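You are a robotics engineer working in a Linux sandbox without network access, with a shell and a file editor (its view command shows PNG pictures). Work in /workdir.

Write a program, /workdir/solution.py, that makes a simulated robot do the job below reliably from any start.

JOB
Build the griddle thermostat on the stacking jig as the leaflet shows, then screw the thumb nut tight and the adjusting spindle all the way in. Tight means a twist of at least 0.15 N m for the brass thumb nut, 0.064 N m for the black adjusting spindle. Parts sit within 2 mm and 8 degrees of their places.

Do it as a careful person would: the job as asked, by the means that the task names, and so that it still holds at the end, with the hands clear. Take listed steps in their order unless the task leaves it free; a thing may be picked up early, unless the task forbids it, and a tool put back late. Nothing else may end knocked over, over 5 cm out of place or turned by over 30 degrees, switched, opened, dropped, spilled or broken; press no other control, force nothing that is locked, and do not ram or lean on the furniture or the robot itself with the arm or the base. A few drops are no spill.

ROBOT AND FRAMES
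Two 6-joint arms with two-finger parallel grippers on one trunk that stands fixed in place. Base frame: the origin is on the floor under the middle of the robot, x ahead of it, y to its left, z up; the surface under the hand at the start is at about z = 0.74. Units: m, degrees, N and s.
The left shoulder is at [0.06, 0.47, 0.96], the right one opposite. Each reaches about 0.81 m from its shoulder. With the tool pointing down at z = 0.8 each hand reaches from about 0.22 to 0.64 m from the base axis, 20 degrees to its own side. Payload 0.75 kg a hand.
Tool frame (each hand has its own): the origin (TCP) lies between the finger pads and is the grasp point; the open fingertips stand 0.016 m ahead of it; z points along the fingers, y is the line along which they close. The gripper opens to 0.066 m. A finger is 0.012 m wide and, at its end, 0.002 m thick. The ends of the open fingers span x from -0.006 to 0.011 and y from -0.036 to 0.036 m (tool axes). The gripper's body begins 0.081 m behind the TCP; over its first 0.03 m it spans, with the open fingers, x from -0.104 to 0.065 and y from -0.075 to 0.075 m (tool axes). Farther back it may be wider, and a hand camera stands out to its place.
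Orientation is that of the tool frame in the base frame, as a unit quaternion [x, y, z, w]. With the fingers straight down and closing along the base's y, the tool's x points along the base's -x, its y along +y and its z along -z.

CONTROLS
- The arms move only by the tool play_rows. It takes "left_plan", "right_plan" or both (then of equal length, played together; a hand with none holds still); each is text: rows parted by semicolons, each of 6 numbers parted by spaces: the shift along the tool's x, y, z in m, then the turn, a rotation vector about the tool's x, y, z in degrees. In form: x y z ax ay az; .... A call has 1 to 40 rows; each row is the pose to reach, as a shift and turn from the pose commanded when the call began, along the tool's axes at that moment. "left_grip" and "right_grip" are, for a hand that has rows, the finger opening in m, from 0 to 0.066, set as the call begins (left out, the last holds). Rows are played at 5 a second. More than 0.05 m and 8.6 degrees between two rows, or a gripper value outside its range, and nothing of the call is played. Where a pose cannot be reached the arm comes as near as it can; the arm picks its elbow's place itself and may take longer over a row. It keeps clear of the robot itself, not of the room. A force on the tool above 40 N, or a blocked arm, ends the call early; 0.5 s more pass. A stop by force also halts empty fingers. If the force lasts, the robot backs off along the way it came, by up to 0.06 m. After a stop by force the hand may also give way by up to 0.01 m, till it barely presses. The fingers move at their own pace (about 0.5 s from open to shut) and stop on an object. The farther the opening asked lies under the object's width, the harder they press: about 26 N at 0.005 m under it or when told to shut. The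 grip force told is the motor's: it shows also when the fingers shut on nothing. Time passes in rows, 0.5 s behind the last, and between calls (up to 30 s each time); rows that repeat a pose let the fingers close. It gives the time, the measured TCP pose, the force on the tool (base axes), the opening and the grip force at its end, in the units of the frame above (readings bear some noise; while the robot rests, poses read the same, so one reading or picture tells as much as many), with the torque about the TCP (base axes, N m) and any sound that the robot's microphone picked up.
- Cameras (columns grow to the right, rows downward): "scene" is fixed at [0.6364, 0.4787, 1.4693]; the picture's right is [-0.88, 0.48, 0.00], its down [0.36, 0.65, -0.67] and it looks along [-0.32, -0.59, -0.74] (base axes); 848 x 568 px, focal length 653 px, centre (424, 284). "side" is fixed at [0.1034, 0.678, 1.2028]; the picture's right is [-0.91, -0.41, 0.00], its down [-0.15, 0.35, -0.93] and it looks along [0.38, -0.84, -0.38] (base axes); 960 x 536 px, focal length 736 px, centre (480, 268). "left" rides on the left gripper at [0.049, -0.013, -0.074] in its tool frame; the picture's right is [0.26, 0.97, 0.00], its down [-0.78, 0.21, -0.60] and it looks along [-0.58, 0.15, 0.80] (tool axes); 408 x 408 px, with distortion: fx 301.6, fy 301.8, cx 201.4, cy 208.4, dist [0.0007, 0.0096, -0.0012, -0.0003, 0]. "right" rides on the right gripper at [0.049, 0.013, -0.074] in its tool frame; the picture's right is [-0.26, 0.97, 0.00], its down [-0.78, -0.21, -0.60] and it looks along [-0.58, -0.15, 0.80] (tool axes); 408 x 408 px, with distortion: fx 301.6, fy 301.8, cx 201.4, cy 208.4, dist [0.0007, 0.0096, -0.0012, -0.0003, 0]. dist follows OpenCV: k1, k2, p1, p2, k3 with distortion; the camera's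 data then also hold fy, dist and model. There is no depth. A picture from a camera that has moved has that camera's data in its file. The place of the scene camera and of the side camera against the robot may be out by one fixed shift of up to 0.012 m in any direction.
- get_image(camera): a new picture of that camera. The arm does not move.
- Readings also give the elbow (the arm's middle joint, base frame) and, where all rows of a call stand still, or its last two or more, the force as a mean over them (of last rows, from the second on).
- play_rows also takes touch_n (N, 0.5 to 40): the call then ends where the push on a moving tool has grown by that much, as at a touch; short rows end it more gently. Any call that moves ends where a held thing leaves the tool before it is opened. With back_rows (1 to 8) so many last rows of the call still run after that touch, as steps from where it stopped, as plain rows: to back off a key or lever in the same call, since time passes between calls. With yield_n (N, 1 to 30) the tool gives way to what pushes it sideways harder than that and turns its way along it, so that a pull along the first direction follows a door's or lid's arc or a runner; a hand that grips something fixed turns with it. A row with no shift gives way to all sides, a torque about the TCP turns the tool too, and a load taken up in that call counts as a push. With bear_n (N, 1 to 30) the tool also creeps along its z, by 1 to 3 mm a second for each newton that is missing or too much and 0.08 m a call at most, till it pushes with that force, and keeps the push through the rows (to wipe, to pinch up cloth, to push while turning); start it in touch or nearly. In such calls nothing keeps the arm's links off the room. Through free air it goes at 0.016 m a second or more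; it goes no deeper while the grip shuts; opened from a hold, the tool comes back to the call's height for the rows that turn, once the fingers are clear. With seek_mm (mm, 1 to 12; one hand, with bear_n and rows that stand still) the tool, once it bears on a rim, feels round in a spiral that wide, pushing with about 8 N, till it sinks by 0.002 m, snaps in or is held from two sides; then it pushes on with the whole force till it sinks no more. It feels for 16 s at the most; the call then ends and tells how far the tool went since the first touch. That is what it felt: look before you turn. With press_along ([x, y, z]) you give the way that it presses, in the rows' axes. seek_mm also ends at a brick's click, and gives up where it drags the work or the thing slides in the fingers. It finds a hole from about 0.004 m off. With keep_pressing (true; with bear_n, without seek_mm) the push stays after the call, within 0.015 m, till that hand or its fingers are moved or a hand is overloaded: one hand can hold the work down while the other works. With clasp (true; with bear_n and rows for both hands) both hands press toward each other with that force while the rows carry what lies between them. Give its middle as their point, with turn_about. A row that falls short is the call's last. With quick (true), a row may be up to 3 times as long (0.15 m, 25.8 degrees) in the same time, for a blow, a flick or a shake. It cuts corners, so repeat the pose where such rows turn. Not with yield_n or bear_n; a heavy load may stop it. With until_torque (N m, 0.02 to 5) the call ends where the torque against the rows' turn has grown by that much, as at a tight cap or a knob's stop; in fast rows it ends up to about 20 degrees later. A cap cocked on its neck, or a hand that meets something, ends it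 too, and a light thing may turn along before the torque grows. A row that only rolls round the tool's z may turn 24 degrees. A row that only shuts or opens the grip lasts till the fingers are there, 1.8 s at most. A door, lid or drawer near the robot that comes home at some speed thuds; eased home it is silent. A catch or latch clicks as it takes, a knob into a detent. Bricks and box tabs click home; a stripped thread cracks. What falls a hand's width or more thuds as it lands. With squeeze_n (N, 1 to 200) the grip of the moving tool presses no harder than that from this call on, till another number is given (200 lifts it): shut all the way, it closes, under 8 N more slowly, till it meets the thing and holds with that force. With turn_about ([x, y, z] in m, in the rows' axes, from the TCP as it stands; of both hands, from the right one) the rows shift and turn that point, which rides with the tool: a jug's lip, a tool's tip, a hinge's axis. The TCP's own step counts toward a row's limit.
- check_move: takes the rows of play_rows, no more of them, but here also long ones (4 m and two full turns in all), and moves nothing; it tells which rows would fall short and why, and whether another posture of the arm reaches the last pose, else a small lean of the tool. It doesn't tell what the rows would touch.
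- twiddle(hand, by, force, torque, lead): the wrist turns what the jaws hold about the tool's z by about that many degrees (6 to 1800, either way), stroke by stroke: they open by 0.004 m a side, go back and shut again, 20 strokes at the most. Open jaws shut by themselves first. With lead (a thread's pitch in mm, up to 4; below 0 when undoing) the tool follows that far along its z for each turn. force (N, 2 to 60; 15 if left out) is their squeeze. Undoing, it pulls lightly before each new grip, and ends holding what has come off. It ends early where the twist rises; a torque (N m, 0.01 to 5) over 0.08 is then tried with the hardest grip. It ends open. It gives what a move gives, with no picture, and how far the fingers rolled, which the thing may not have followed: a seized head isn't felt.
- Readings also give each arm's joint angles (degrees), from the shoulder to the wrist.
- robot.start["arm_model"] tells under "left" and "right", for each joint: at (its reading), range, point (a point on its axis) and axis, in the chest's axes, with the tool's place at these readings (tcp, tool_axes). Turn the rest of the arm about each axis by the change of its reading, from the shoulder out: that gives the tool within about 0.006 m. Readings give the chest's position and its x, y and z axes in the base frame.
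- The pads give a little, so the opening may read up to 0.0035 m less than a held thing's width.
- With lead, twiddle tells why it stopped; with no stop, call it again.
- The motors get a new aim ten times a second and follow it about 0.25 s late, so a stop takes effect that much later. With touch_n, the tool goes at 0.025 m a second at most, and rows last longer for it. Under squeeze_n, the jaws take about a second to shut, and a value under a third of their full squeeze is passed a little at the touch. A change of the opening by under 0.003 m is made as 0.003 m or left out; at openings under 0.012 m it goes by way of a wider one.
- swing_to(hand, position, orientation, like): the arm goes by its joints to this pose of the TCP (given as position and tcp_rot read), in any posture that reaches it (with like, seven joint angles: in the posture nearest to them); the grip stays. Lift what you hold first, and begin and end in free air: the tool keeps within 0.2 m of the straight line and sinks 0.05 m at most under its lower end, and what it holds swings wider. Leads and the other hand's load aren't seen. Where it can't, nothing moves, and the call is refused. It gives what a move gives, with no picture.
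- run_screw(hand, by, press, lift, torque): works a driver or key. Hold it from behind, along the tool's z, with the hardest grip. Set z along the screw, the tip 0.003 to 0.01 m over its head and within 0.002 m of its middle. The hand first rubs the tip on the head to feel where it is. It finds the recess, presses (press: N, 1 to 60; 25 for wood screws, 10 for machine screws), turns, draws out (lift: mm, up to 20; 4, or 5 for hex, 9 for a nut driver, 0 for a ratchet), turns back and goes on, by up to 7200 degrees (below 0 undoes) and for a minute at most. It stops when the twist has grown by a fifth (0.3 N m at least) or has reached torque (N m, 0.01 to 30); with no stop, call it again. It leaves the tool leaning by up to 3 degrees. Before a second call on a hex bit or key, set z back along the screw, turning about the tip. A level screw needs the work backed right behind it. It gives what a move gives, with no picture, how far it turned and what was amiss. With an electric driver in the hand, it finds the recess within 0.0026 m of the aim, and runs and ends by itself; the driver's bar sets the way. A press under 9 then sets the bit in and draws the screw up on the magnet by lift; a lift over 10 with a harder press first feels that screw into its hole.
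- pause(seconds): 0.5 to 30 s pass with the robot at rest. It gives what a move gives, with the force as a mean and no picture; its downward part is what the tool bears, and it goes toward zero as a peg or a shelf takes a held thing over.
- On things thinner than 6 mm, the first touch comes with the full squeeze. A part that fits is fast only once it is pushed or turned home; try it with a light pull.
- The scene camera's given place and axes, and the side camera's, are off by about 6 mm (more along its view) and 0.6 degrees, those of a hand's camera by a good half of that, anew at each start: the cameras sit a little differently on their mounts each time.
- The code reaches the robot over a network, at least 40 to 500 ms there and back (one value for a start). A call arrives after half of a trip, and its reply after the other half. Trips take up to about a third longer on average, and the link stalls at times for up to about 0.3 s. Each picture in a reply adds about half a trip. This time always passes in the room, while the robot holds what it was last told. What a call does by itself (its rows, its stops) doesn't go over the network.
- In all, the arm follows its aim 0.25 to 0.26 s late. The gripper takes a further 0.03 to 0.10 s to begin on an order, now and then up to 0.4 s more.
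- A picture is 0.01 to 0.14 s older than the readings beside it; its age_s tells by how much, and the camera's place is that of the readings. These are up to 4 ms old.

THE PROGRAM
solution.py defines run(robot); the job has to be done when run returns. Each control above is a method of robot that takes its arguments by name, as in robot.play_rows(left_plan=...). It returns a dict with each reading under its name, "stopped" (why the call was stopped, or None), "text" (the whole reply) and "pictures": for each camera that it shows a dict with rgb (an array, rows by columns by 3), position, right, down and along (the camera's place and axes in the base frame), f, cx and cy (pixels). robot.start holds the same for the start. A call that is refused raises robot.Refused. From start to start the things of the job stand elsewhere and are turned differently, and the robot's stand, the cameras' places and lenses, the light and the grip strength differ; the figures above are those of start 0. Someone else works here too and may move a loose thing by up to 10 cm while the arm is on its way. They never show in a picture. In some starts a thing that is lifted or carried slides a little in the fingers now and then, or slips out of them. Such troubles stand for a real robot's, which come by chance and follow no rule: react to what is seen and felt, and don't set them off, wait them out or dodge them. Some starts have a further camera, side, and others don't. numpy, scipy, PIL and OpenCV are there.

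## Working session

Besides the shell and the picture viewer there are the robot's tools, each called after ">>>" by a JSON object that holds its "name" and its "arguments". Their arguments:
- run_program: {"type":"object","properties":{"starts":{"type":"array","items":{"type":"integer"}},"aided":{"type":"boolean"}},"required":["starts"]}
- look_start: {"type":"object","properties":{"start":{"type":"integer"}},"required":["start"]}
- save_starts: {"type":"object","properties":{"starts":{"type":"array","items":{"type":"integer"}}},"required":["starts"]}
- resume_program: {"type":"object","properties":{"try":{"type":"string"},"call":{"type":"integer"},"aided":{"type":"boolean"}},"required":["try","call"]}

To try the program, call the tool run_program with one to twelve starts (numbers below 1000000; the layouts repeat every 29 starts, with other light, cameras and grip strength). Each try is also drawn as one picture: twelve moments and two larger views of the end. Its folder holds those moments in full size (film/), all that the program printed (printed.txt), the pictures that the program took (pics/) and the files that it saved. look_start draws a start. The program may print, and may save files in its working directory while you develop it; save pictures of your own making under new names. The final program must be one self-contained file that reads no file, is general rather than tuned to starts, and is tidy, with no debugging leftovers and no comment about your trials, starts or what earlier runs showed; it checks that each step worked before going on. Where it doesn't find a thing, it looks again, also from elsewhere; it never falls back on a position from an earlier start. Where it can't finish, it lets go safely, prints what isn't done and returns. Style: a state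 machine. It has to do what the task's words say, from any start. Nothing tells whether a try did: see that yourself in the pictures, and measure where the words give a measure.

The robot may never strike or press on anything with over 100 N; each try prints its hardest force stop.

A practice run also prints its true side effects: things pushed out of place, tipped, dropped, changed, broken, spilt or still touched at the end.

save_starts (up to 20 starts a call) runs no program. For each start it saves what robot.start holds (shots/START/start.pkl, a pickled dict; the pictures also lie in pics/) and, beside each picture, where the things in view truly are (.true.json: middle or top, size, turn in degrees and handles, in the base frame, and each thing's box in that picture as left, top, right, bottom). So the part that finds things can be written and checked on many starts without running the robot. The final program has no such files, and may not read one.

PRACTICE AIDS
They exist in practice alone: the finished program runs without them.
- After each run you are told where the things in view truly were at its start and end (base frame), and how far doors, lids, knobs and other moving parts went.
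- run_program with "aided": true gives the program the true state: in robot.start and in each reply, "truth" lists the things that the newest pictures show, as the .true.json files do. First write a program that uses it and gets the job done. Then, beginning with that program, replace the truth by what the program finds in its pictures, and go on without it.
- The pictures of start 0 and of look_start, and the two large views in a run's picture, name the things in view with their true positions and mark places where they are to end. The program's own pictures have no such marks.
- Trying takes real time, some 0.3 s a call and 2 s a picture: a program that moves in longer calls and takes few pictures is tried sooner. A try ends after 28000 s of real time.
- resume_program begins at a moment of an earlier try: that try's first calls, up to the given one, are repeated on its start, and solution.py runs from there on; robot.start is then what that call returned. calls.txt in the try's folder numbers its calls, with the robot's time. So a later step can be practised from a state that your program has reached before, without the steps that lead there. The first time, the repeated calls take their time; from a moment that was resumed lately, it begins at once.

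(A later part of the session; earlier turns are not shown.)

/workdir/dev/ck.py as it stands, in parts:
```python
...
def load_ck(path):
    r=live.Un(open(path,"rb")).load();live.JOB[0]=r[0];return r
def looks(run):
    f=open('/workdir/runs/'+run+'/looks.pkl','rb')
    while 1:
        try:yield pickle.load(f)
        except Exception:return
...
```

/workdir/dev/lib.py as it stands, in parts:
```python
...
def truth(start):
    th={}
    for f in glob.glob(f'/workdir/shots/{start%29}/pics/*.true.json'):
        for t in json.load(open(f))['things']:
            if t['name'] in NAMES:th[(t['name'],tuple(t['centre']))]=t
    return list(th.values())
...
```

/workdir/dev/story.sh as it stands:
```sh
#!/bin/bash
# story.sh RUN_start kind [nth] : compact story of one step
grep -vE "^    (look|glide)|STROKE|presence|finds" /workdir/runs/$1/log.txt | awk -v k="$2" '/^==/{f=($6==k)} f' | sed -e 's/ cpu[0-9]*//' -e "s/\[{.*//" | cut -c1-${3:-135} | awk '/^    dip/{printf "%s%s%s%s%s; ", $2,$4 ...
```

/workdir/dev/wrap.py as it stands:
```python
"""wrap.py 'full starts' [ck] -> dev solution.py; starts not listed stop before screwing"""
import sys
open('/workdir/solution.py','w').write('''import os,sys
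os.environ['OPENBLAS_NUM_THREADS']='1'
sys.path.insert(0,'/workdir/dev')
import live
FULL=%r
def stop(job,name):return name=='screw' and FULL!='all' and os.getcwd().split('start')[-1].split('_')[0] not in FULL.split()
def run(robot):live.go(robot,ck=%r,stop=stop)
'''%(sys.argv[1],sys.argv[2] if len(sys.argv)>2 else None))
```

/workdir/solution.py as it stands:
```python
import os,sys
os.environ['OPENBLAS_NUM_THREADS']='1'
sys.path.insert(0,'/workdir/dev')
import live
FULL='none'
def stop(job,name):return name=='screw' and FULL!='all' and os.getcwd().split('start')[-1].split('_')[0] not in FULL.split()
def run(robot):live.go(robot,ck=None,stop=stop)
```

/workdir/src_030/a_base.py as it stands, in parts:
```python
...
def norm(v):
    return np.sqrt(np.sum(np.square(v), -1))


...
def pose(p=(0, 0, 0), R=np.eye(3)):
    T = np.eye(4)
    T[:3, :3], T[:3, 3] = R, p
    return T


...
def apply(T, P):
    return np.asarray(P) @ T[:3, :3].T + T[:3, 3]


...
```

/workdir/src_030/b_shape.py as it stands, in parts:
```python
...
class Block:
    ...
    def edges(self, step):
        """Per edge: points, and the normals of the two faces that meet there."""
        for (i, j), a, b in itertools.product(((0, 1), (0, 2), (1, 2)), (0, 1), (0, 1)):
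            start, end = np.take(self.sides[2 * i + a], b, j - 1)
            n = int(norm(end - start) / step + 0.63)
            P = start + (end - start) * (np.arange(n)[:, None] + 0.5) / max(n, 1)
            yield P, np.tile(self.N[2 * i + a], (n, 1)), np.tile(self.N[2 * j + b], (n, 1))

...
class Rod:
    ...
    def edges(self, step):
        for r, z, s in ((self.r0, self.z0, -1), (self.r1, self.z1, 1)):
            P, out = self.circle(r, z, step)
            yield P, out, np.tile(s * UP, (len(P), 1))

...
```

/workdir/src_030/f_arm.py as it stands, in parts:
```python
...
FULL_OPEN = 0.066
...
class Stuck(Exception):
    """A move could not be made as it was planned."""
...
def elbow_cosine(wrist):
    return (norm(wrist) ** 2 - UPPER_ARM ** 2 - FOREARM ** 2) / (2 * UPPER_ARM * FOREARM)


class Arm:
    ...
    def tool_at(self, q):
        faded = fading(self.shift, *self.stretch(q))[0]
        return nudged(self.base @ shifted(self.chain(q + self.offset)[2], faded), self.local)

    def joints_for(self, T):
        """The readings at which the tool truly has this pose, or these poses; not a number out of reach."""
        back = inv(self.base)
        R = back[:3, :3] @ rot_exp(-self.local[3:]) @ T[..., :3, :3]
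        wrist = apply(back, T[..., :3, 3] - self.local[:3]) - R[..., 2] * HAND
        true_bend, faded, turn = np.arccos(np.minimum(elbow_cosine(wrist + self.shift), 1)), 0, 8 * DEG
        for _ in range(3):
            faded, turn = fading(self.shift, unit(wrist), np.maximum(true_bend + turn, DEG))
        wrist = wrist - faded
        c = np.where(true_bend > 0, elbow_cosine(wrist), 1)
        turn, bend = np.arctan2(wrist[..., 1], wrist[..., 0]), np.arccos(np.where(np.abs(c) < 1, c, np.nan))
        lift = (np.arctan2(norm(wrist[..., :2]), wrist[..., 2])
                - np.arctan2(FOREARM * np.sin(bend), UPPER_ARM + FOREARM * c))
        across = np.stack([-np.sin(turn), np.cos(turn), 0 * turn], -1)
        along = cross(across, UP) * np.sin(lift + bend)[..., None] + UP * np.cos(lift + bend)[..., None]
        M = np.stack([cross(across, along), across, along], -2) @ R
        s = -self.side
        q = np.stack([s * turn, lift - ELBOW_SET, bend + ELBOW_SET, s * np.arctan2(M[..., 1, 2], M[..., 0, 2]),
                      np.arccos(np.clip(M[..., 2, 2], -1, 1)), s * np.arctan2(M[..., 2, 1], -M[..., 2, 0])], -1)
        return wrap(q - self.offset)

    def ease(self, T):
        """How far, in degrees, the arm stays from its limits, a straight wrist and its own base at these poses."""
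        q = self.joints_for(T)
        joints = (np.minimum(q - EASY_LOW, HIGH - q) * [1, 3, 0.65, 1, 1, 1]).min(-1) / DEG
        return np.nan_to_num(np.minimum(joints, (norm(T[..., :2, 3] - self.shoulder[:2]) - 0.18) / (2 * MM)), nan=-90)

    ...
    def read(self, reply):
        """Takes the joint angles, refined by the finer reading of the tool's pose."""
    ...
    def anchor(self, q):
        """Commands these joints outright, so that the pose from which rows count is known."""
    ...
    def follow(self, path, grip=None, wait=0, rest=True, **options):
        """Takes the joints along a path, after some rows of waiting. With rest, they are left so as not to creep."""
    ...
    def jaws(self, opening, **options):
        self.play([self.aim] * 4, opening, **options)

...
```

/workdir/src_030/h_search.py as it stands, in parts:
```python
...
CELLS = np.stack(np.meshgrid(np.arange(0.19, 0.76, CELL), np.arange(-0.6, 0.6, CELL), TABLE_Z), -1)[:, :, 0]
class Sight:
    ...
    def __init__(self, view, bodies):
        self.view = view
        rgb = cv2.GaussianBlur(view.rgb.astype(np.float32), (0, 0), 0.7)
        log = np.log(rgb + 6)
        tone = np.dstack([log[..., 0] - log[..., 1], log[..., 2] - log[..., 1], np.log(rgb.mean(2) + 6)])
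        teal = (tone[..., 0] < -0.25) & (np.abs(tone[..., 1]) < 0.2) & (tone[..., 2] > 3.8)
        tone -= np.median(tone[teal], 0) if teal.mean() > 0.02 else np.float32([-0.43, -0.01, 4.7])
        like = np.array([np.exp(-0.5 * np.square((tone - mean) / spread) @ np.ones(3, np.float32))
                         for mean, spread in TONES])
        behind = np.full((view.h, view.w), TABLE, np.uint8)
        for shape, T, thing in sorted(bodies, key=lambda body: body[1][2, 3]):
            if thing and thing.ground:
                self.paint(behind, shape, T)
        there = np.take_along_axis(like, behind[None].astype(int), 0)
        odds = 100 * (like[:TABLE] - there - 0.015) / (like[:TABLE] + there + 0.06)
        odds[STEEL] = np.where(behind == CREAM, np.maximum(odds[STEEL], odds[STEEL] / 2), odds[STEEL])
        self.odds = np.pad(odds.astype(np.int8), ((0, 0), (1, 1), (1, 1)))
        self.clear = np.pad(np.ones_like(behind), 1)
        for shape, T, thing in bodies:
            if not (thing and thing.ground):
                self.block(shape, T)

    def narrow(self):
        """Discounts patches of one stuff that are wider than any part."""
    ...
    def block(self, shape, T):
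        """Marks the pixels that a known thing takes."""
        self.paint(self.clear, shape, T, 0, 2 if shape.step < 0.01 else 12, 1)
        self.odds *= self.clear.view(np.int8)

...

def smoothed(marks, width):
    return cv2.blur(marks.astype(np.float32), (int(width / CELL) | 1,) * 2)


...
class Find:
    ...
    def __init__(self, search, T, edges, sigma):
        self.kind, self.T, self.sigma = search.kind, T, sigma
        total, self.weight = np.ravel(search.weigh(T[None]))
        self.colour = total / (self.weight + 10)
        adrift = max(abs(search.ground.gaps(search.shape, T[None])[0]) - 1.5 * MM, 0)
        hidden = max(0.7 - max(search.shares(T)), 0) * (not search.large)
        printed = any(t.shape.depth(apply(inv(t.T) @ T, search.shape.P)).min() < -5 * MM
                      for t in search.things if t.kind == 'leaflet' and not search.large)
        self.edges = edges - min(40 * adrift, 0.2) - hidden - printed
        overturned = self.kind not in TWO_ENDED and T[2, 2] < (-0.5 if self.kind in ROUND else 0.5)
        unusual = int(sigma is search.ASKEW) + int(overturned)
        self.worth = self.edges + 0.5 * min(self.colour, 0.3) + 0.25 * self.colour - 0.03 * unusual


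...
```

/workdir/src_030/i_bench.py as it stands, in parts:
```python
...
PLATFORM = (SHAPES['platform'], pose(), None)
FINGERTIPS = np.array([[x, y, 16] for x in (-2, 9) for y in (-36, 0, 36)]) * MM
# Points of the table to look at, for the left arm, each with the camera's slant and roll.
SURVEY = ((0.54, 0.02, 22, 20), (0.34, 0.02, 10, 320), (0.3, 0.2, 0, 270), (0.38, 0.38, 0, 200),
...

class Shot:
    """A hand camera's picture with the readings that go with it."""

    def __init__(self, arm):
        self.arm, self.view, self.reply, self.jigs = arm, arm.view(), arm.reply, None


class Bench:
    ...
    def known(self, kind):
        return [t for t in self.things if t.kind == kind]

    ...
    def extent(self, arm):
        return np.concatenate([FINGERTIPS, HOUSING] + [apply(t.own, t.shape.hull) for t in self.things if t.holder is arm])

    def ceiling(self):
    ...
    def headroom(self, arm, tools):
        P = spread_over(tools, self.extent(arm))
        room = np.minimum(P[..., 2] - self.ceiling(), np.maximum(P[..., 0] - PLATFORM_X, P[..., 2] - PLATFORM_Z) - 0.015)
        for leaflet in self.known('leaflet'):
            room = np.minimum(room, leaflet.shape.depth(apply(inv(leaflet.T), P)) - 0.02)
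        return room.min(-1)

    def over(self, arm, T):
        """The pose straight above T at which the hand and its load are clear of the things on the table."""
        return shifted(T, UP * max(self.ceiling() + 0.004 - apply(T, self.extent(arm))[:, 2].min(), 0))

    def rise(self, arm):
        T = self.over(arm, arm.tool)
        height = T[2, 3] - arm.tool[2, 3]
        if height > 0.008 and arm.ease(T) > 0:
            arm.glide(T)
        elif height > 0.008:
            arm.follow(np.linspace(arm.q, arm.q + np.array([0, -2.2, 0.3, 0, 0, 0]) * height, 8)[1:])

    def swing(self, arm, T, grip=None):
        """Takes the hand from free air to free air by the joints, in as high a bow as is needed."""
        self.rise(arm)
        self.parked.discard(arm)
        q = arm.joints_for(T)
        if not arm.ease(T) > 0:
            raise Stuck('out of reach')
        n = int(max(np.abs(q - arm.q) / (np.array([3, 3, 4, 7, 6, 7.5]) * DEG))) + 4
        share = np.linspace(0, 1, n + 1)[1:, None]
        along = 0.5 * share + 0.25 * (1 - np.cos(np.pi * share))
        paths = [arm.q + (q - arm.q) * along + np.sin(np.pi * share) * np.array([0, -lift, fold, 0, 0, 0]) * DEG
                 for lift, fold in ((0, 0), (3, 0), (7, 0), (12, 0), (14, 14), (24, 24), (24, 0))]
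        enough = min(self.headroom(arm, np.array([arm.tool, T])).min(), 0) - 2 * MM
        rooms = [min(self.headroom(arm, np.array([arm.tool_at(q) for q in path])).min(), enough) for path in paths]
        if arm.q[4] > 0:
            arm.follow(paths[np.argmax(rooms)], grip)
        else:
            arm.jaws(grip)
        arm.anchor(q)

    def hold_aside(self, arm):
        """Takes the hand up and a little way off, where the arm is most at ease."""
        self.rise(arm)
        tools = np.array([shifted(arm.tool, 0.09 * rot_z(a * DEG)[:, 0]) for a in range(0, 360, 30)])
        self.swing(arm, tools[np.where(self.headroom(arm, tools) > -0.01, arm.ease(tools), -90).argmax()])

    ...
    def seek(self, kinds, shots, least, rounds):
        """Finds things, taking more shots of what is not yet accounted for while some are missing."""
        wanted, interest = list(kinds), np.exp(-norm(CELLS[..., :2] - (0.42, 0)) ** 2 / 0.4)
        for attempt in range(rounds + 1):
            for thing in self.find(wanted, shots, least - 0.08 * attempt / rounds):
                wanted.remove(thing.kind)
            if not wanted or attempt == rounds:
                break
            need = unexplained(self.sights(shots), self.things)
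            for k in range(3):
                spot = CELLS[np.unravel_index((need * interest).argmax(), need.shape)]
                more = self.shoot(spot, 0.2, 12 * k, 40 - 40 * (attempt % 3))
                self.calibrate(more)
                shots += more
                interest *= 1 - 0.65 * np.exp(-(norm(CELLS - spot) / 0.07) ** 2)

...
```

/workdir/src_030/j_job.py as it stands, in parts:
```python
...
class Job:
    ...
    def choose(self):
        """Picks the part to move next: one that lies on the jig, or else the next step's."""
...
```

View /workdir/v/a.png

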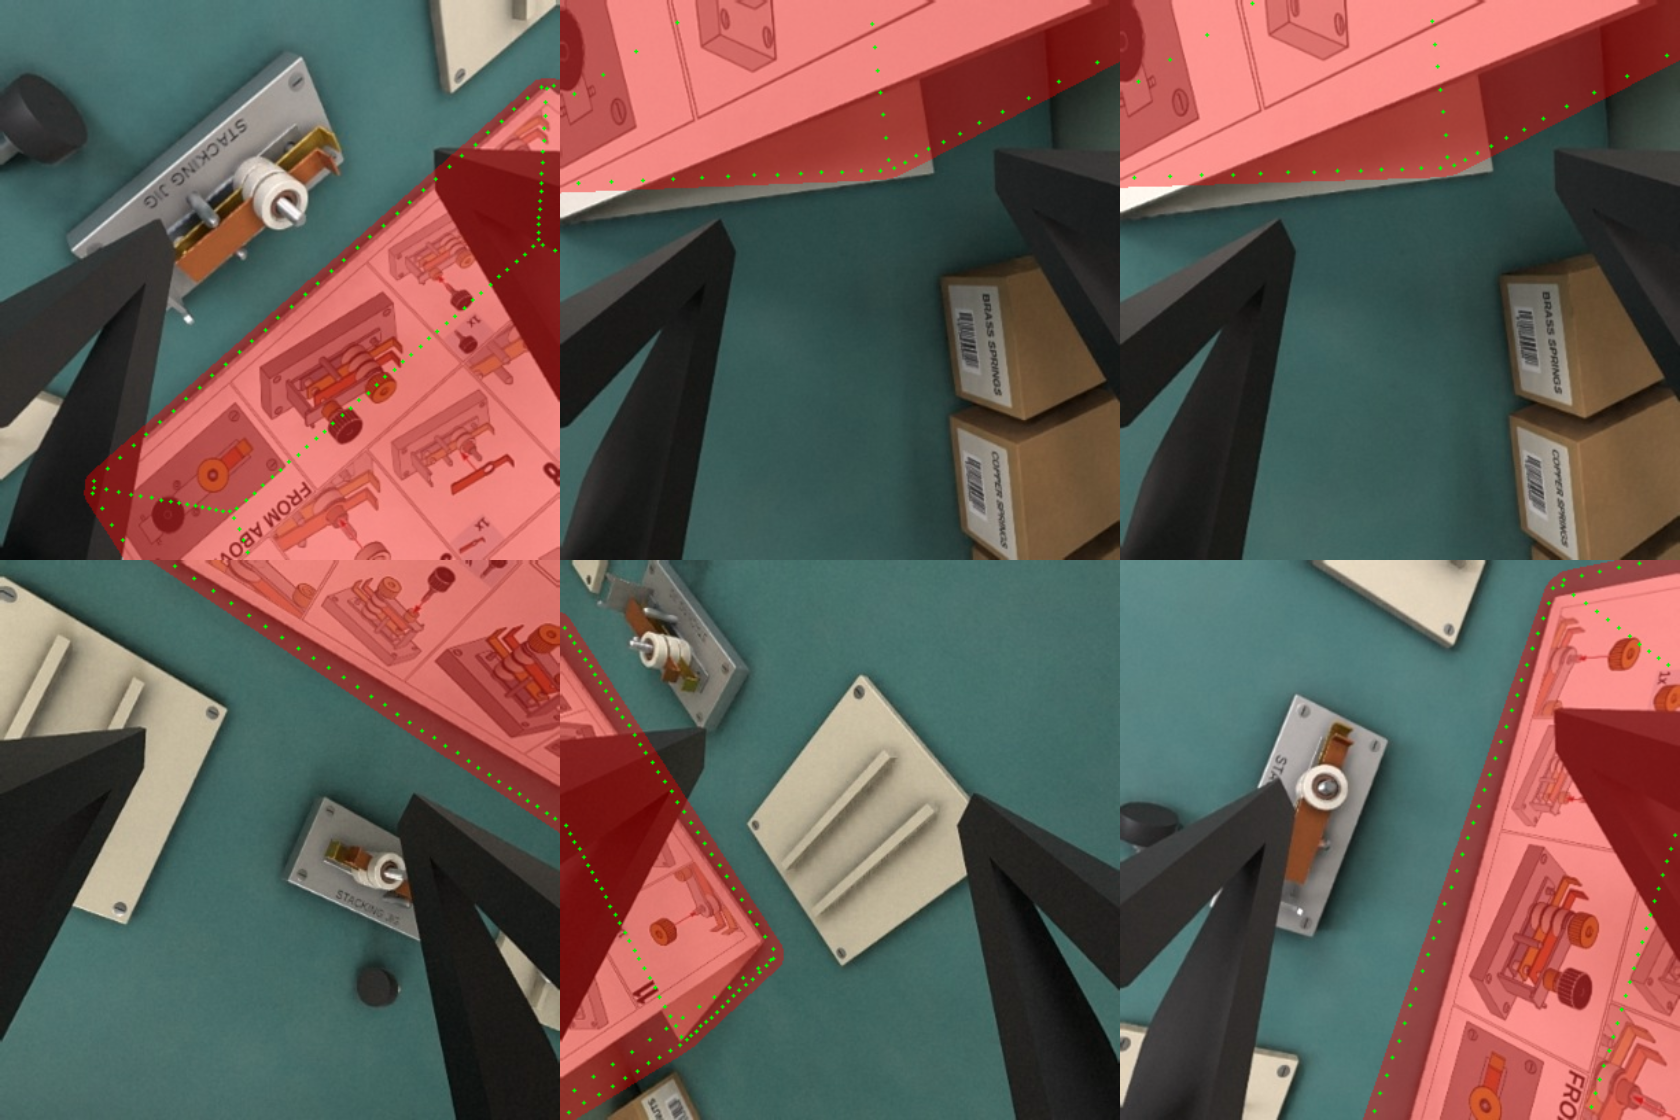

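```bash
cd /workdir && python3 - <<'E'
def sub(f,a,b,n=1):
    s=open(f).read(); assert s.count(a)==n,(f,a,s.count(a)); open(f,'w').write(s.replace(a,b))
F='src/f_arm.py';H='src/h_search.py';I='src/i_bench.py'
sub(F,"np.arccos(np.minimum(elbow_cosine(wrist + self.shift), 1))","np.arccos(np.clip(elbow_cosine(wrist + self.shift), -1, 1))")
sub(H,"""            if not (thing and thing.ground):
                self.block(shape, T)
""","""            if not (thing and thing.ground):
                for slack in (-0.015, 0.015) if thing and thing.kind == 'leaflet' else (0,):
                    self.block(shape, T @ pose([slack, 0, 0]))
""")
sub(H,"""def smoothed(marks, width):""",'''def out_back(things, P):
    """Whether points lie beside or behind the leaflet, where a part is not likely to be."""
    return np.any([apply(inv(t.T), P)[..., 1] > -0.04 for t in things if t.kind == 'leaflet'], 0)


def smoothed(marks, width):''')
sub(H,"""        self.edges = edges - min(40 * adrift, 0.2) - hidden - printed
""","""        remote = out_back(search.things, apply(T, search.shape.centre))
        self.edges = edges - min(40 * adrift, 0.2) - hidden - printed - 0.2 * remote
""")
sub(I,"""FINGERTIPS = np.array([[x, y, 16] for x in (-2, 9) for y in (-36, 0, 36)]) * MM
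""","""OPEN_JAW = np.concatenate([P for block in (JAW, JAW_ROOT) for P, _, _ in block.edges(0.025)]) + [0, FULL_OPEN / 2, 0]
OPEN_HAND = np.concatenate([np.array([[x, y, 16] for x in (-2, 9) for y in (-36, 0, 36)]) * MM, OPEN_JAW,
                            OPEN_JAW * [1, -1, 1], HOUSING] + [P for block in BODY for P, _, _ in block.edges(0.03)])
""")
sub(I,"""        return np.concatenate([FINGERTIPS, HOUSING] + [apply(t.own, t.shape.hull) for t in self.things if t.holder is arm])
""","""        return np.concatenate([OPEN_HAND] + [apply(t.own, t.shape.hull) for t in self.things if t.holder is arm])
""")
s=open(I).read()
i=s.index("    def swing(self");j=s.index("    def hold_aside")
s=s[:i]+'''    def way_to(self, arm, q):
        """A clear path to these joint angles: in as high a bow as is needed, or else with the arm drawn in."""
        near, far = (np.r_[end[0], 10 * DEG, 100 * DEG, end[3:]] for end in (arm.q, q))
        paths = [bow(arm.q, q, *size) for size in ((0, 0), (3, 0), (7, 0), (12, 0), (14, 14), (24, 24), (24, 0))]
        paths.append(np.r_[bow(arm.q, near), bow(near, far), bow(far, q)])
        enough = min(self.headroom(arm, np.array([arm.tool, arm.tool_at(q)])).min(), 0) - 2 * MM
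        rooms = [min(self.headroom(arm, np.array([arm.tool_at(at) for at in path])).min(), enough) for path in paths]
        if max(rooms) < enough - 8 * MM:
            raise Stuck('no clear way')
        return paths[np.argmax(rooms)]

    def swing(self, arm, T, grip=None):
        """Takes the hand from free air to free air by the joints."""
        self.rise(arm)
        self.parked.discard(arm)
        q = arm.joints_for(T)
        if not arm.ease(T) > 0:
            raise Stuck('out of reach')
        if arm.q[4] > 0:
            arm.follow(self.way_to(arm, q), grip)
        else:
            arm.jaws(grip)
        arm.anchor(q)

'''+s[j:]
s=s.replace('''class Shot:''','''def bow(start, end, lift=0, fold=0):
    """Joint angles that ease from a start to an end, with the shoulder lifted and the elbow folded on the way."""
    n = int(max(np.abs(end - start) / (np.array([3, 3, 4, 7, 6, 7.5]) * DEG))) + 4
    share = np.linspace(0, 1, n + 1)[1:, None]
    along = 0.5 * share + 0.25 * (1 - np.cos(np.pi * share))
    return start + (end - start) * along + np.sin(np.pi * share) * np.array([0, -lift, fold, 0, 0, 0]) * DEG


class Shot:''')
open(I,'w').write(s)
sub(I,"""        wanted, interest = list(kinds), np.exp(-norm(CELLS[..., :2] - (0.42, 0)) ** 2 / 0.4)
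""","""        wanted = list(kinds)
        interest = np.exp(-norm(CELLS[..., :2] - (0.42, 0)) ** 2 / 0.4) * (1 - 0.9 * out_back(self.things, CELLS))
""")
E
grep -n "FINGERTIPS" src/*.py dev/*.py | head
cd dev && cat > t44.py <<'E'
"""replay swings between recorded looks: which path is taken, with what room"""
from ck import *
import collections
cnt=collections.Counter();ymax={}
for d in sorted(glob.glob('/workdir/runs/02[789]*'))+['/workdir/runs/031_start152']:
    run=os.path.basename(d)
    cks=sorted(glob.glob(d+'/ck*choose.pkl'),key=lambda f:int(os.path.basename(f)[2:].split('_')[0]))
    try:job,_=load_ck(cks[0])
    except Exception as e:print(run,'no ck');continue
    B=job.bench;leaf=B.known('leaflet')[0];last={}
    k=int(run.split('start')[1])%29
    ymax[k]=max(apply(inv(leaf.T),t['centre'])[1] for t in truth(k))
    for l in looks(run):
        if l[1] in('judge',):continue
        arm=B.arms[l[7]=='right'];T=B.over(arm,l[8]);q=arm.joints_for(T)
        if not np.isfinite(q).all():continue
        if l[7] in last and norm(q-last[l[7]])>.3:
            arm.q=last[l[7]];arm.tool=arm.tool_at(arm.q)
            try:
                p=B.way_to(arm,q);n=len(bow(arm.q,q));r=B.headroom(arm,np.array([arm.tool_at(x) for x in p])).min()
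                key='detour' if len(p)!=n else 'bow'
                if key=='detour' or r<-.004:print(run,l[0],l[1],key,'%.0f'%(r*1e3),np.round(T[:3,3],2))
                cnt[key]+=1
            except Stuck:cnt['stuck']+=1;print(run,l[0],l[1],'STUCK',np.round(T[:3,3],2))
        last[l[7]]=q
print(cnt,len(OPEN_HAND));print({k:round(v*1e3) for k,v in sorted(ymax.items())})
E
OPENBLAS_NUM_THREADS=1 python3 t44.py 2>&1 | tail -50
```

```text
027_start74 151 locate bow -5 [ 0.23 -0.16  0.86]
027_start74 152 locate bow -5 [ 0.27 -0.18  0.84]
027_start74 153 locate bow -5 [ 0.23 -0.16  0.86]
028_start94 175 survey_parts detour 5 [ 0.69 -0.31  0.85]
028_start94 204 survey_parts detour 5 [ 0.69 -0.31  0.85]
028_start94 238 survey_parts detour 0 [ 0.65 -0.3   0.84]
028_start94 268 survey_parts detour 0 [ 0.65 -0.3   0.84]
029_start115 219 locate bow -6 [ 0.23 -0.15  0.84]
029_start115 220 locate bow -6 [ 0.26 -0.14  0.84]
029_start115 221 locate bow -6 [ 0.23 -0.15  0.84]
029_start115 222 pick bow -5 [ 0.26 -0.15  0.83]
029_start123 212 locate detour 1 [ 0.71 -0.31  0.86]
029_start123 222 survey_parts detour 3 [ 0.5  -0.07  0.91]
031_start152 102 survey_parts detour 4 [ 0.69 -0.31  0.84]
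031_start152 129 survey_parts detour 4 [ 0.69 -0.32  0.84]
031_start152 308 pick detour -28 [ 0.72 -0.3   0.85]
031_start152 309 locate bow -28 [ 0.65 -0.31  0.85]
Counter({'bow': 5299, 'detour': 9}) 310
{1: -157, 2: -71, 3: -143, 4: -164, 6: -178, 7: -153, 8: -65, 9: -179, 10: -183, 11: -182, 12: -146, 13: -138, 14: -155, 15: -154, 16: -207, 17: -163, 18: -173, 19: -134, 20: -152, 21: -171, 23: -212, 24: -164, 25: -152, 26: -164, 27: -191, 28: -173}
```

```bash
cd /workdir && python3 dev/wrap.py all && cp -r src src_032
```

```text
(no output)
```

>>> {"name": "run_program", "arguments": {"starts": [181,210,155,156,157,158,159,160,161,162]}}

```text
start 181: the program ran to its end; ended at 2038 s after 960 calls; force stops 0; side effects: none; picture: runs/032_start181/film.png
truly, at the start (base frame, m): stud bracket middle [0.231, -0.336, 0.762], turned -93.0 degrees; grey bimetal strip middle [0.43, 0.127, 0.762], turned -90.0 degrees; brown ceramic tube middle [0.286, -0.412, 0.753], turned -126.0 degrees; white ceramic ring middle [0.546, -0.017, 0.744], turned 100.0 degrees; brass contact spring middle [0.472, 0.134, 0.762], turned -90.0 degrees; white ceramic ring middle [0.55, -0.145, 0.744], turned -165.0 degrees; copper contact spring middle [0.308, -0.067, 0.746], turned 6.0 degrees; white ceramic ring middle [0.449, -0.445, 0.744], turned 102.0 degrees; steel top bridge middle [0.492, -0.285, 0.758], turned -78.0 degrees; brass thumb nut middle [0.353, -0.317, 0.746], turned -15.0 degrees; black adjusting spindle middle [0.459, -0.084, 0.756], turned -130.0 degrees; leaflet middle [0.697, -0.063, 0.873], turned -89.0 degrees
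truly, at the end (base frame, m): stud bracket middle [0.492, -0.075, 0.776], turned -90.0 degrees; grey bimetal strip middle [0.492, -0.078, 0.761], turned -89.0 degrees; white ceramic ring middle [0.491, -0.059, 0.78], turned 163.0 degrees; brass contact spring middle [0.492, -0.066, 0.771], turned -90.0 degrees; white ceramic ring middle [0.492, -0.059, 0.771], turned -52.0 degrees; copper contact spring middle [0.492, -0.07, 0.778], turned -89.0 degrees; white ceramic ring middle [0.492, -0.059, 0.762], turned 100.0 degrees; steel top bridge middle [0.492, -0.285, 0.758], turned -78.0 degrees; brass thumb nut middle [0.353, -0.317, 0.746], turned -15.0 degrees; black adjusting spindle middle [0.432, -0.078, 0.749], turned -138.0 degrees
left ['bridge', 'nut', 'spindle'] n 960 cpu 227 MB 345 repeats {'0pick': 2, '0route': 2, '1pick': 2, '1route': 2, '8survey_parts': 5}

start 210: the program ran to its end; ended at 3011 s after 1099 calls; force stops 0; side effects: none; picture: runs/032_start210/film.png
truly, at the start (base frame, m): stud bracket middle [0.231, -0.336, 0.762], turned -93.0 degrees; grey bimetal strip middle [0.43, 0.127, 0.762], turned -90.0 degrees; brown ceramic tube middle [0.286, -0.412, 0.753], turned -126.0 degrees; white ceramic ring middle [0.546, -0.017, 0.744], turned 100.0 degrees; brass contact spring middle [0.472, 0.134, 0.762], turned -90.0 degrees; white ceramic ring middle [0.55, -0.145, 0.744], turned -165.0 degrees; copper contact spring middle [0.308, -0.067, 0.746], turned 6.0 degrees; white ceramic ring middle [0.449, -0.445, 0.744], turned 102.0 degrees; steel top bridge middle [0.492, -0.285, 0.758], turned -78.0 degrees; brass thumb nut middle [0.353, -0.317, 0.746], turned -15.0 degrees; black adjusting spindle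 middle [0.459, -0.084, 0.756], turned -130.0 degrees; leaflet middle [0.697, -0.063, 0.873], turned -89.0 degrees
truly, at the end (base frame, m): stud bracket middle [0.492, -0.075, 0.776], turned -91.0 degrees; grey bimetal strip middle [0.492, -0.078, 0.761], turned -91.0 degrees; brown ceramic tube middle [0.492, -0.059, 0.771], turned 160.0 degrees; white ceramic ring middle [0.492, -0.059, 0.78], turned 161.0 degrees; brass contact spring middle [0.492, -0.067, 0.771], turned -92.0 degrees; white ceramic ring middle [0.492, -0.059, 0.771], turned -62.0 degrees; copper contact spring middle [0.492, -0.071, 0.778], turned -91.0 degrees; white ceramic ring middle [0.492, -0.059, 0.762], turned 26.0 degrees; steel top bridge middle [0.491, -0.087, 0.789], turned -91.0 degrees; brass thumb nut middle [0.492, -0.059, 0.792], turned -69.0 degrees; black adjusting spindle middle [0.491, -0.103, 0.795], turned -133.0 degrees
left [] n 1099 cpu 211 MB 340 repeats {'0pick': 3, '0route': 3, '0lay_down': 2, '1pick': 2, '1route': 2, '8survey_parts': 2, '9check': 2, '9accept': 2, '9stroke': 25, '10check': 2, '10accept': 2, '10stroke': 24}

start 155: the program ran to its end; ended at 3708 s after 1640 calls; force stops 0; side effects: none; picture: runs/032_start155/film.png
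truly, at the start (base frame, m): stud bracket middle [0.591, 0.043, 0.762], turned -127.0 degrees; grey bimetal strip middle [0.43, 0.127, 0.762], turned -90.0 degrees; brown ceramic tube middle [0.336, -0.057, 0.753], turned -95.0 degrees; white ceramic ring middle [0.392, -0.013, 0.744], turned 58.0 degrees; brass contact spring middle [0.472, 0.134, 0.762], turned -90.0 degrees; white ceramic ring middle [0.263, -0.148, 0.744], turned -51.0 degrees; copper contact spring middle [0.514, 0.129, 0.761], turned -90.0 degrees; white ceramic ring middle [0.28, -0.286, 0.744], turned -9.0 degrees; steel top bridge middle [0.505, -0.267, 0.752], turned -72.0 degrees; brass thumb nut middle [0.54, -0.162, 0.746], turned -7.0 degrees; black adjusting spindle middle [0.432, -0.39, 0.749], turned 125.0 degrees
truly, at the end (base frame, m): stud bracket middle [0.491, -0.075, 0.776], turned -91.0 degrees; grey bimetal strip middle [0.491, -0.08, 0.761], turned -92.0 degrees; brown ceramic tube middle [0.491, -0.058, 0.771], turned 20.0 degrees; white ceramic ring middle [0.492, -0.058, 0.772], turned 39.0 degrees; brass contact spring middle [0.492, -0.065, 0.763], turned -87.0 degrees; white ceramic ring middle [0.491, -0.058, 0.781], turned -93.0 degrees; copper contact spring middle [0.492, -0.069, 0.78], turned -88.0 degrees; white ceramic ring middle [0.491, -0.059, 0.763], turned -45.0 degrees; steel top bridge middle [0.491, -0.086, 0.791], turned -92.0 degrees; brass thumb nut middle [0.491, -0.059, 0.794], turned -56.0 degrees; black adjusting spindle middle [0.49, -0.102, 0.797], turned 49.0 degrees
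left ['spindle'] n 1640 cpu 311 MB 344 repeats {'1pick': 3, '1route': 2, '8pick': 9, '9check': 2, '9accept': 2, '9stroke': 20, '10check': 6, '10accept': 6, '10screw': 6, '10stroke': 151}

start 156: the program ran to its end; ended at 2032 s after 884 calls; force stops 0; side effects: none; picture: runs/032_start156/film.png
truly, at the start (base frame, m): stud bracket middle [0.396, 0.013, 0.762], turned -151.0 degrees; grey bimetal strip middle [0.43, 0.177, 0.762], turned -90.0 degrees; brown ceramic tube middle [0.535, 0.062, 0.753], turned -50.0 degrees; white ceramic ring middle [0.372, -0.25, 0.744], turned 91.0 degrees; brass contact spring middle [0.483, 0.185, 0.762], turned -93.0 degrees; white ceramic ring middle [0.581, -0.041, 0.744], turned 0.0 degrees; copper contact spring middle [0.398, -0.118, 0.746], turned 20.0 degrees; white ceramic ring middle [0.579, -0.1, 0.744], turned -76.0 degrees; steel top bridge middle [0.48, -0.233, 0.763], turned -94.0 degrees; brass thumb nut middle [0.264, -0.135, 0.746], turned 92.0 degrees; black adjusting spindle middle [0.56, -0.227, 0.752], turned 124.0 degrees
truly, at the end (base frame, m): stud bracket middle [0.492, -0.025, 0.776], turned -91.0 degrees; grey bimetal strip middle [0.492, -0.028, 0.761], turned -92.0 degrees; brown ceramic tube middle [0.492, -0.009, 0.771], turned -73.0 degrees; white ceramic ring middle [0.492, -0.009, 0.762], turned -1.0 degrees; brass contact spring middle [0.492, -0.017, 0.771], turned -93.0 degrees; white ceramic ring middle [0.493, -0.01, 0.771], turned 35.0 degrees; copper contact spring middle [0.492, -0.021, 0.778], turned -92.0 degrees; white ceramic ring middle [0.492, -0.009, 0.78], turned -60.0 degrees; steel top bridge middle [0.491, -0.037, 0.789], turned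 -91.0 degrees; brass thumb nut middle [0.492, -0.009, 0.792], turned 138.0 degrees; black adjusting spindle middle [0.491, -0.052, 0.795], turned 37.0 degrees
left [] n 884 cpu 154 MB 355 repeats {'0survey_parts': 2, '9check': 2, '9accept': 2, '9stroke': 25, '10pick': 2, '10route': 2, '10check': 2, '10accept': 2, '10stroke': 20}

start 157: the program ran to its end; ended at 1982 s after 884 calls; force stops 0; side effects: none; picture: runs/032_start157/film.png
truly, at the start (base frame, m): stud bracket middle [0.39, -0.072, 0.762], turned -34.0 degrees; grey bimetal strip middle [0.435, 0.181, 0.762], turned -97.0 degrees; brown ceramic tube middle [0.382, 0.092, 0.753], turned -113.0 degrees; white ceramic ring middle [0.425, -0.398, 0.744], turned 130.0 degrees; brass contact spring middle [0.49, 0.183, 0.762], turned -90.0 degrees; white ceramic ring middle [0.594, -0.243, 0.744], turned -26.0 degrees; copper contact spring middle [0.387, 0.003, 0.746], turned 11.0 degrees; white ceramic ring middle [0.584, -0.334, 0.744], turned 2.0 degrees; steel top bridge middle [0.467, -0.229, 0.763], turned -85.0 degrees; brass thumb nut middle [0.323, -0.256, 0.746], turned 179.0 degrees; black adjusting spindle middle [0.539, 0.045, 0.749], turned 96.0 degrees; leaflet middle [0.725, -0.036, 0.873], turned -89.0 degrees
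truly, at the end (base frame, m): stud bracket middle [0.492, -0.025, 0.776], turned -91.0 degrees; grey bimetal strip middle [0.492, -0.028, 0.761], turned -91.0 degrees; brown ceramic tube middle [0.492, -0.009, 0.771], turned 52.0 degrees; white ceramic ring middle [0.492, -0.009, 0.762], turned 66.0 degrees; brass contact spring middle [0.492, -0.017, 0.771], turned -91.0 degrees; white ceramic ring middle [0.491, -0.009, 0.78], turned 116.0 degrees; copper contact spring middle [0.491, -0.021, 0.778], turned -90.0 degrees; white ceramic ring middle [0.491, -0.009, 0.771], turned 4.0 degrees; steel top bridge middle [0.491, -0.037, 0.789], turned -91.0 degrees; brass thumb nut middle [0.492, -0.009, 0.792], turned -116.0 degrees; black adjusting spindle middle [0.49, -0.053, 0.795], turned -146.0 degrees
left [] n 884 cpu 109 MB 333 repeats {'5pick': 2, '9check': 2, '9accept': 2, '9stroke': 26, '10pick': 2, '10route': 2, '10check': 2, '10accept': 2, '10stroke': 27}

start 158: the program ran to its end; ended at 2079 s after 845 calls; force stops 0; side effects: none; picture: runs/032_start158/film.png
truly, at the start (base frame, m): stud bracket middle [0.367, 0.264, 0.762], turned -103.0 degrees; grey bimetal strip middle [0.433, 0.178, 0.762], turned -93.0 degrees; brown ceramic tube middle [0.572, -0.225, 0.753], turned -36.0 degrees; white ceramic ring middle [0.567, -0.101, 0.744], turned -133.0 degrees; brass contact spring middle [0.474, 0.183, 0.762], turned -91.0 degrees; white ceramic ring middle [0.458, -0.125, 0.744], turned -55.0 degrees; copper contact spring middle [0.337, 0.159, 0.746], turned -160.0 degrees; white ceramic ring middle [0.504, -0.346, 0.744], turned 92.0 degrees; steel top bridge middle [0.489, -0.226, 0.754], turned -86.0 degrees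; brass thumb nut middle [0.336, -0.092, 0.746], turned 46.0 degrees; black adjusting spindle middle [0.525, 0.015, 0.756], turned 129.0 degrees
truly, at the end (base frame, m): stud bracket middle [0.492, -0.025, 0.776], turned -91.0 degrees; grey bimetal strip middle [0.492, -0.029, 0.761], turned -91.0 degrees; brown ceramic tube middle [0.492, -0.009, 0.771], turned -91.0 degrees; white ceramic ring middle [0.492, -0.01, 0.762], turned -42.0 degrees; brass contact spring middle [0.492, -0.017, 0.771], turned -92.0 degrees; white ceramic ring middle [0.492, -0.01, 0.78], turned -110.0 degrees; copper contact spring middle [0.492, -0.022, 0.778], turned -92.0 degrees; white ceramic ring middle [0.492, -0.01, 0.771], turned 74.0 degrees; steel top bridge middle [0.491, -0.037, 0.789], turned -91.0 degrees; brass thumb nut middle [0.492, -0.009, 0.792], turned -172.0 degrees; black adjusting spindle middle [0.491, -0.053, 0.795], turned -27.0 degrees
left [] n 845 cpu 120 MB 340 repeats {'0pick': 2, '0route': 2, '5pick': 2, '9check': 2, '9accept': 2, '9stroke': 23, '10check': 2, '10accept': 2, '10stroke': 21}

start 159: the program ran to its end; ended at 1812 s after 774 calls; force stops 0; side effects: none; picture: runs/032_start159/film.png
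truly, at the start (base frame, m): stud bracket middle [0.383, -0.03, 0.762], turned -110.0 degrees; grey bimetal strip middle [0.43, 0.177, 0.762], turned -90.0 degrees; brown ceramic tube middle [0.424, -0.12, 0.753], turned -138.0 degrees; white ceramic ring middle [0.308, -0.063, 0.744], turned -31.0 degrees; brass contact spring middle [0.472, 0.184, 0.762], turned -90.0 degrees; white ceramic ring middle [0.319, -0.277, 0.744], turned 173.0 degrees; copper contact spring middle [0.515, -0.072, 0.758], turned -20.0 degrees; white ceramic ring middle [0.593, -0.188, 0.744], turned 43.0 degrees; steel top bridge middle [0.489, -0.219, 0.758], turned -89.0 degrees; brass thumb nut middle [0.319, -0.197, 0.746], turned -15.0 degrees; black adjusting spindle middle [0.508, -0.37, 0.749], turned 124.0 degrees
truly, at the end (base frame, m): stud bracket middle [0.492, -0.025, 0.776], turned -91.0 degrees; grey bimetal strip middle [0.492, -0.029, 0.761], turned -90.0 degrees; brown ceramic tube middle [0.492, -0.009, 0.771], turned 126.0 degrees; white ceramic ring middle [0.491, -0.01, 0.762], turned 27.0 degrees; brass contact spring middle [0.492, -0.017, 0.771], turned -88.0 degrees; white ceramic ring middle [0.491, -0.01, 0.771], turned 104.0 degrees; copper contact spring middle [0.492, -0.022, 0.778], turned -88.0 degrees; white ceramic ring middle [0.491, -0.01, 0.78], turned 55.0 degrees; steel top bridge middle [0.491, -0.036, 0.789], turned -91.0 degrees; brass thumb nut middle [0.492, -0.009, 0.792], turned 45.0 degrees; black adjusting spindle middle [0.491, -0.052, 0.795], turned 60.0 degrees
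left [] n 774 cpu 105 MB 338 repeats {'0pick': 2, '0route': 2, '9check': 2, '9accept': 2, '9stroke': 26, '10check': 2, '10accept': 2, '10stroke': 21}

start 160: the program ran to its end; ended at 1882 s after 802 calls; force stops 0; side effects: none; picture: runs/032_start160/film.png
truly, at the start (base frame, m): stud bracket middle [0.242, -0.081, 0.762], turned -51.0 degrees; grey bimetal strip middle [0.43, 0.127, 0.762], turned -90.0 degrees; brown ceramic tube middle [0.332, -0.244, 0.753], turned 46.0 degrees; white ceramic ring middle [0.411, -0.193, 0.744], turned 28.0 degrees; brass contact spring middle [0.472, 0.134, 0.762], turned -90.0 degrees; white ceramic ring middle [0.559, -0.136, 0.744], turned -45.0 degrees; copper contact spring middle [0.546, 0.118, 0.751], turned 63.0 degrees; white ceramic ring middle [0.386, -0.047, 0.744], turned 25.0 degrees; steel top bridge middle [0.491, -0.292, 0.754], turned -90.0 degrees; brass thumb nut middle [0.444, 0.022, 0.746], turned -94.0 degrees; black adjusting spindle middle [0.412, -0.398, 0.749], turned 158.0 degrees; leaflet middle [0.719, -0.086, 0.873], turned -84.0 degrees
truly, at the end (base frame, m): stud bracket middle [0.492, -0.075, 0.776], turned -91.0 degrees; grey bimetal strip middle [0.492, -0.079, 0.761], turned -91.0 degrees; brown ceramic tube middle [0.492, -0.059, 0.771], turned -19.0 degrees; white ceramic ring middle [0.492, -0.059, 0.78], turned -78.0 degrees; brass contact spring middle [0.492, -0.067, 0.771], turned -92.0 degrees; white ceramic ring middle [0.493, -0.059, 0.771], turned 51.0 degrees; copper contact spring middle [0.492, -0.071, 0.778], turned -93.0 degrees; white ceramic ring middle [0.492, -0.059, 0.762], turned -55.0 degrees; steel top bridge middle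 [0.491, -0.086, 0.789], turned -91.0 degrees; brass thumb nut middle [0.492, -0.059, 0.792], turned -108.0 degrees; black adjusting spindle middle [0.491, -0.102, 0.795], turned 165.0 degrees
left [] n 802 cpu 103 MB 340 repeats {'4lower': 2, '6pick': 2, '6route': 2, '7pick': 2, '9check': 2, '9accept': 2, '9stroke': 20, '10check': 2, '10accept': 2, '10stroke': 20}

start 161: the program ran to its end; ended at 1874 s after 789 calls; force stops 0; side effects: none; picture: runs/032_start161/film.png
truly, at the start (base frame, m): stud bracket middle [0.359, -0.071, 0.762], turned 125.0 degrees; grey bimetal strip middle [0.436, 0.182, 0.762], turned -83.0 degrees; brown ceramic tube middle [0.364, 0.035, 0.753], turned -58.0 degrees; white ceramic ring middle [0.545, 0.073, 0.744], turned -157.0 degrees; brass contact spring middle [0.485, 0.186, 0.762], turned -93.0 degrees; white ceramic ring middle [0.271, -0.202, 0.744], turned 19.0 degrees; copper contact spring middle [0.451, -0.085, 0.746], turned -56.0 degrees; white ceramic ring middle [0.598, -0.163, 0.744], turned -89.0 degrees; steel top bridge middle [0.477, -0.217, 0.763], turned -100.0 degrees; brass thumb nut middle [0.3, -0.247, 0.746], turned 123.0 degrees; black adjusting spindle middle [0.404, -0.222, 0.749], turned -103.0 degrees
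truly, at the end (base frame, m): stud bracket middle [0.492, -0.025, 0.776], turned -91.0 degrees; grey bimetal strip middle [0.492, -0.029, 0.761], turned -92.0 degrees; brown ceramic tube middle [0.493, -0.009, 0.771], turned -131.0 degrees; white ceramic ring middle [0.492, -0.009, 0.78], turned -154.0 degrees; brass contact spring middle [0.492, -0.017, 0.771], turned -92.0 degrees; white ceramic ring middle [0.493, -0.009, 0.771], turned -159.0 degrees; copper contact spring middle [0.492, -0.021, 0.778], turned -94.0 degrees; white ceramic ring middle [0.492, -0.009, 0.762], turned -84.0 degrees; steel top bridge middle [0.491, -0.036, 0.789], turned -91.0 degrees; brass thumb nut middle [0.492, -0.009, 0.792], turned -28.0 degrees; black adjusting spindle middle [0.491, -0.052, 0.795], turned 177.0 degrees
left [] n 789 cpu 106 MB 340 repeats {'0pick': 2, '0route': 4, '0thread': 3, '0recover': 2, '0back_off': 2, '9check': 2, '9accept': 2, '9stroke': 26, '10check': 3, '10accept': 3, '10screw': 2, '10stroke': 20}

start 162: the program ran to its end; ended at 1884 s after 777 calls; force stops 0; side effects: none; picture: runs/032_start162/film.png
truly, at the start (base frame, m): stud bracket middle [0.37, -0.289, 0.762], turned -117.0 degrees; grey bimetal strip middle [0.43, 0.177, 0.762], turned -90.0 degrees; brown ceramic tube middle [0.427, -0.019, 0.753], turned 40.0 degrees; white ceramic ring middle [0.354, 0.024, 0.744], turned 24.0 degrees; brass contact spring middle [0.472, 0.184, 0.762], turned -90.0 degrees; white ceramic ring middle [0.597, -0.053, 0.744], turned 176.0 degrees; copper contact spring middle [0.534, 0.047, 0.746], turned 122.0 degrees; white ceramic ring middle [0.417, -0.118, 0.744], turned 0.0 degrees; steel top bridge middle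 [0.486, -0.231, 0.76], turned -76.0 degrees; brass thumb nut middle [0.306, -0.06, 0.746], turned -160.0 degrees; black adjusting spindle middle [0.371, -0.376, 0.749], turned 106.0 degrees; leaflet middle [0.755, -0.009, 0.873], turned -90.0 degrees
truly, at the end (base frame, m): stud bracket middle [0.492, -0.025, 0.776], turned -91.0 degrees; grey bimetal strip middle [0.492, -0.029, 0.761], turned -91.0 degrees; brown ceramic tube middle [0.492, -0.009, 0.771], turned -18.0 degrees; white ceramic ring middle [0.491, -0.009, 0.762], turned 78.0 degrees; brass contact spring middle [0.492, -0.017, 0.771], turned -90.0 degrees; white ceramic ring middle [0.492, -0.009, 0.771], turned -162.0 degrees; copper contact spring middle [0.492, -0.021, 0.778], turned -90.0 degrees; white ceramic ring middle [0.491, -0.009, 0.78], turned 2.0 degrees; steel top bridge middle [0.491, -0.036, 0.789], turned -91.0 degrees; brass thumb nut middle [0.492, -0.009, 0.792], turned 50.0 degrees; black adjusting spindle middle [0.49, -0.052, 0.795], turned 54.0 degrees
left [] n 777 cpu 96 MB 341 repeats {'6pick': 2, '6route': 2, '9check': 2, '9accept': 2, '9stroke': 26, '10check': 2, '10accept': 2, '10stroke': 22}
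```

```bash
cd /workdir; grep -E "^   find" runs/032_start155/log.txt | head -4 | cut -c1-520; dev/story.sh 032_start155 brass 200; awk '/^==/{f=($6=="brass")} f' runs/032_start155/log.txt | grep -E "finds|look|presence" | cut -c1-220
```

```text
   find 1 in 18 : jig [493.2 -76.8 759.9] y-90 t0 2.6s
   find 1 in 18 : leaflet [765.9 -76.5 872.8] y-96 t0 0.9s
   find 2 in 18 : tray [473.9 111.7 755.5] y180 t1 4.3s
   find 1 in 21 :  1.7s
   find 1 in 2 : brass [474.5 132.3 750.9] y-90 t176 0.9s
   carry hand left score 0.3 tip [30.0 0.0 4.1] z [ 0. -0.  1.] w16 to [474.4 139.7 757.0] y-90
== pick n390 t889 brass brass
== hand_over n405 t922 brass brass
   carry goal right score -6.3 tip [14.4 0.2 -2.1] z [-0.12  0.01 -0.99] w16 to [492.6 -60.7 772.6] y-92
== thread n424 t959 brass brass
False5[0.8 1.6 0.4]; True3[-0.2 -0.0 -2.5]; 
== lower n444 t989 brass brass
CHECK brass [0.4 0.5 1.0 -3.8 -0.3 -0.6] accept []
    look 190 r cam [0.0 0.3 0.1 0.0 -0.0 -0.0] part [0.0 0.0 0.0 0.0 0.0 0.0] tray 0.33
    look 191 r cam [0.0 0.0 -0.2 0.0 0.0 0.0] part [0.0 0.0 0.0 0.0 0.0 0.0] tray 0.25
     finds [474.5 132.3 750.9] y-90 t176 c0.74 e0.56 w0.86 | [473.7 132.0 763.0] y-91 t2 c0.77 e0.54 w0.86 | [473.7 132.0 763.0] y-91 t2 c0.77 e0.54 w0.85
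    look 192 r cam [0.0 0.2 0.0 0.0 -0.0 -0.0] part [0.0 0.0 0.0 0.0 0.0 0.0] tray 0.34
    look 193 r cam [-0.2 0.1 -0.2 0.0 0.0 0.0] part [0.0 0.0 0.0 0.0 0.0 0.0] tray 0.24
    look 194 l cam [-0.2 -0.3 -0.0 0.0 0.0 0.0] part [-0.4 -0.2 0.0 -0.0 -0.0 -0.5] *brass 0.68
    look 195 l cam [-0.4 0.1 -0.2 -0.0 -0.0 -0.0] part [0.1 -0.0 0.0 -0.0 -0.0 0.0] tray 0.28 *brass 0.65
    look 196 l cam [0.0 0.0 0.3 0.0 0.0 0.0] part [-0.5 0.1 -0.9 0.9 -4.9 0.2] *brass 0.68
    look 197 l cam [-0.3 0.0 -0.1 0.0 0.1 -0.2] part [0.1 0.0 -0.4 -0.4 0.3 -0.0] *brass 0.70
    look 198 r cam [0.6 1.7 -2.3 0.3 -0.1 -0.0] part [-0.0 -0.0 0.1 -0.1 -0.1 0.2] *brass 0.64
    look 199 r cam [-0.2 -0.0 -0.5 0.1 0.1 -0.1] part [0.0 -0.0 -0.1 0.0 0.1 0.1] *brass 0.60
    look 200 r cam [-0.1 0.2 -0.3 0.0 0.1 -0.0] part [-0.0 -0.0 -0.0 -0.2 0.1 -0.0] *brass 0.60
    look 201 r cam [-0.0 0.0 -0.0 0.0 0.0 -0.0] part [-0.1 -0.1 -0.5 0.7 0.7 0.4] *brass 0.68
    look 202 r cam [-0.1 0.0 -0.1 0.0 0.0 0.1] part [0.0 0.2 0.8 -0.8 -1.1 -0.1] *brass 0.62
    look 203 r cam [-0.2 -0.1 -0.0 0.0 0.0 -0.0] part [-0.0 0.0 0.2 -0.1 -0.4 -0.0] *brass 0.65
    look 204 r cam [-0.1 -0.1 0.0 0.0 -0.0 0.0] part [-0.1 0.0 0.0 -0.1 0.1 -0.1] *brass 0.66
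    look 205 r cam [0.1 0.1 0.0 0.0 0.0 0.0] part [0.0 -0.0 0.0 0.0 0.0 -0.0] *brass 0.66
    look 206 r cam [0.1 -0.0 0.1 -0.0 -0.0 0.0] part [-0.2 -0.0 0.2 -0.0 0.0 -0.0] *brass 0.63
    look 207 r cam [-0.0 -0.1 0.1 0.0 0.0 -0.0] part [-0.2 -0.1 0.2 0.0 -0.2 0.0] tube 0.23 ring 0.08 *brass 0.61
    look 208 r cam [-0.1 -0.3 -0.1 -0.0 0.0 -0.1] part [-0.1 0.3 1.1 -2.7 2.2 0.1] tube 0.34 ring 0.30 *brass 0.62
     presence 1.02
    look 209 r cam [-0.0 -0.2 0.1 0.0 0.0 -0.0] part [0.1 0.2 -0.1 -1.1 -2.5 0.2] *brass 0.49
     presence 0.83
```

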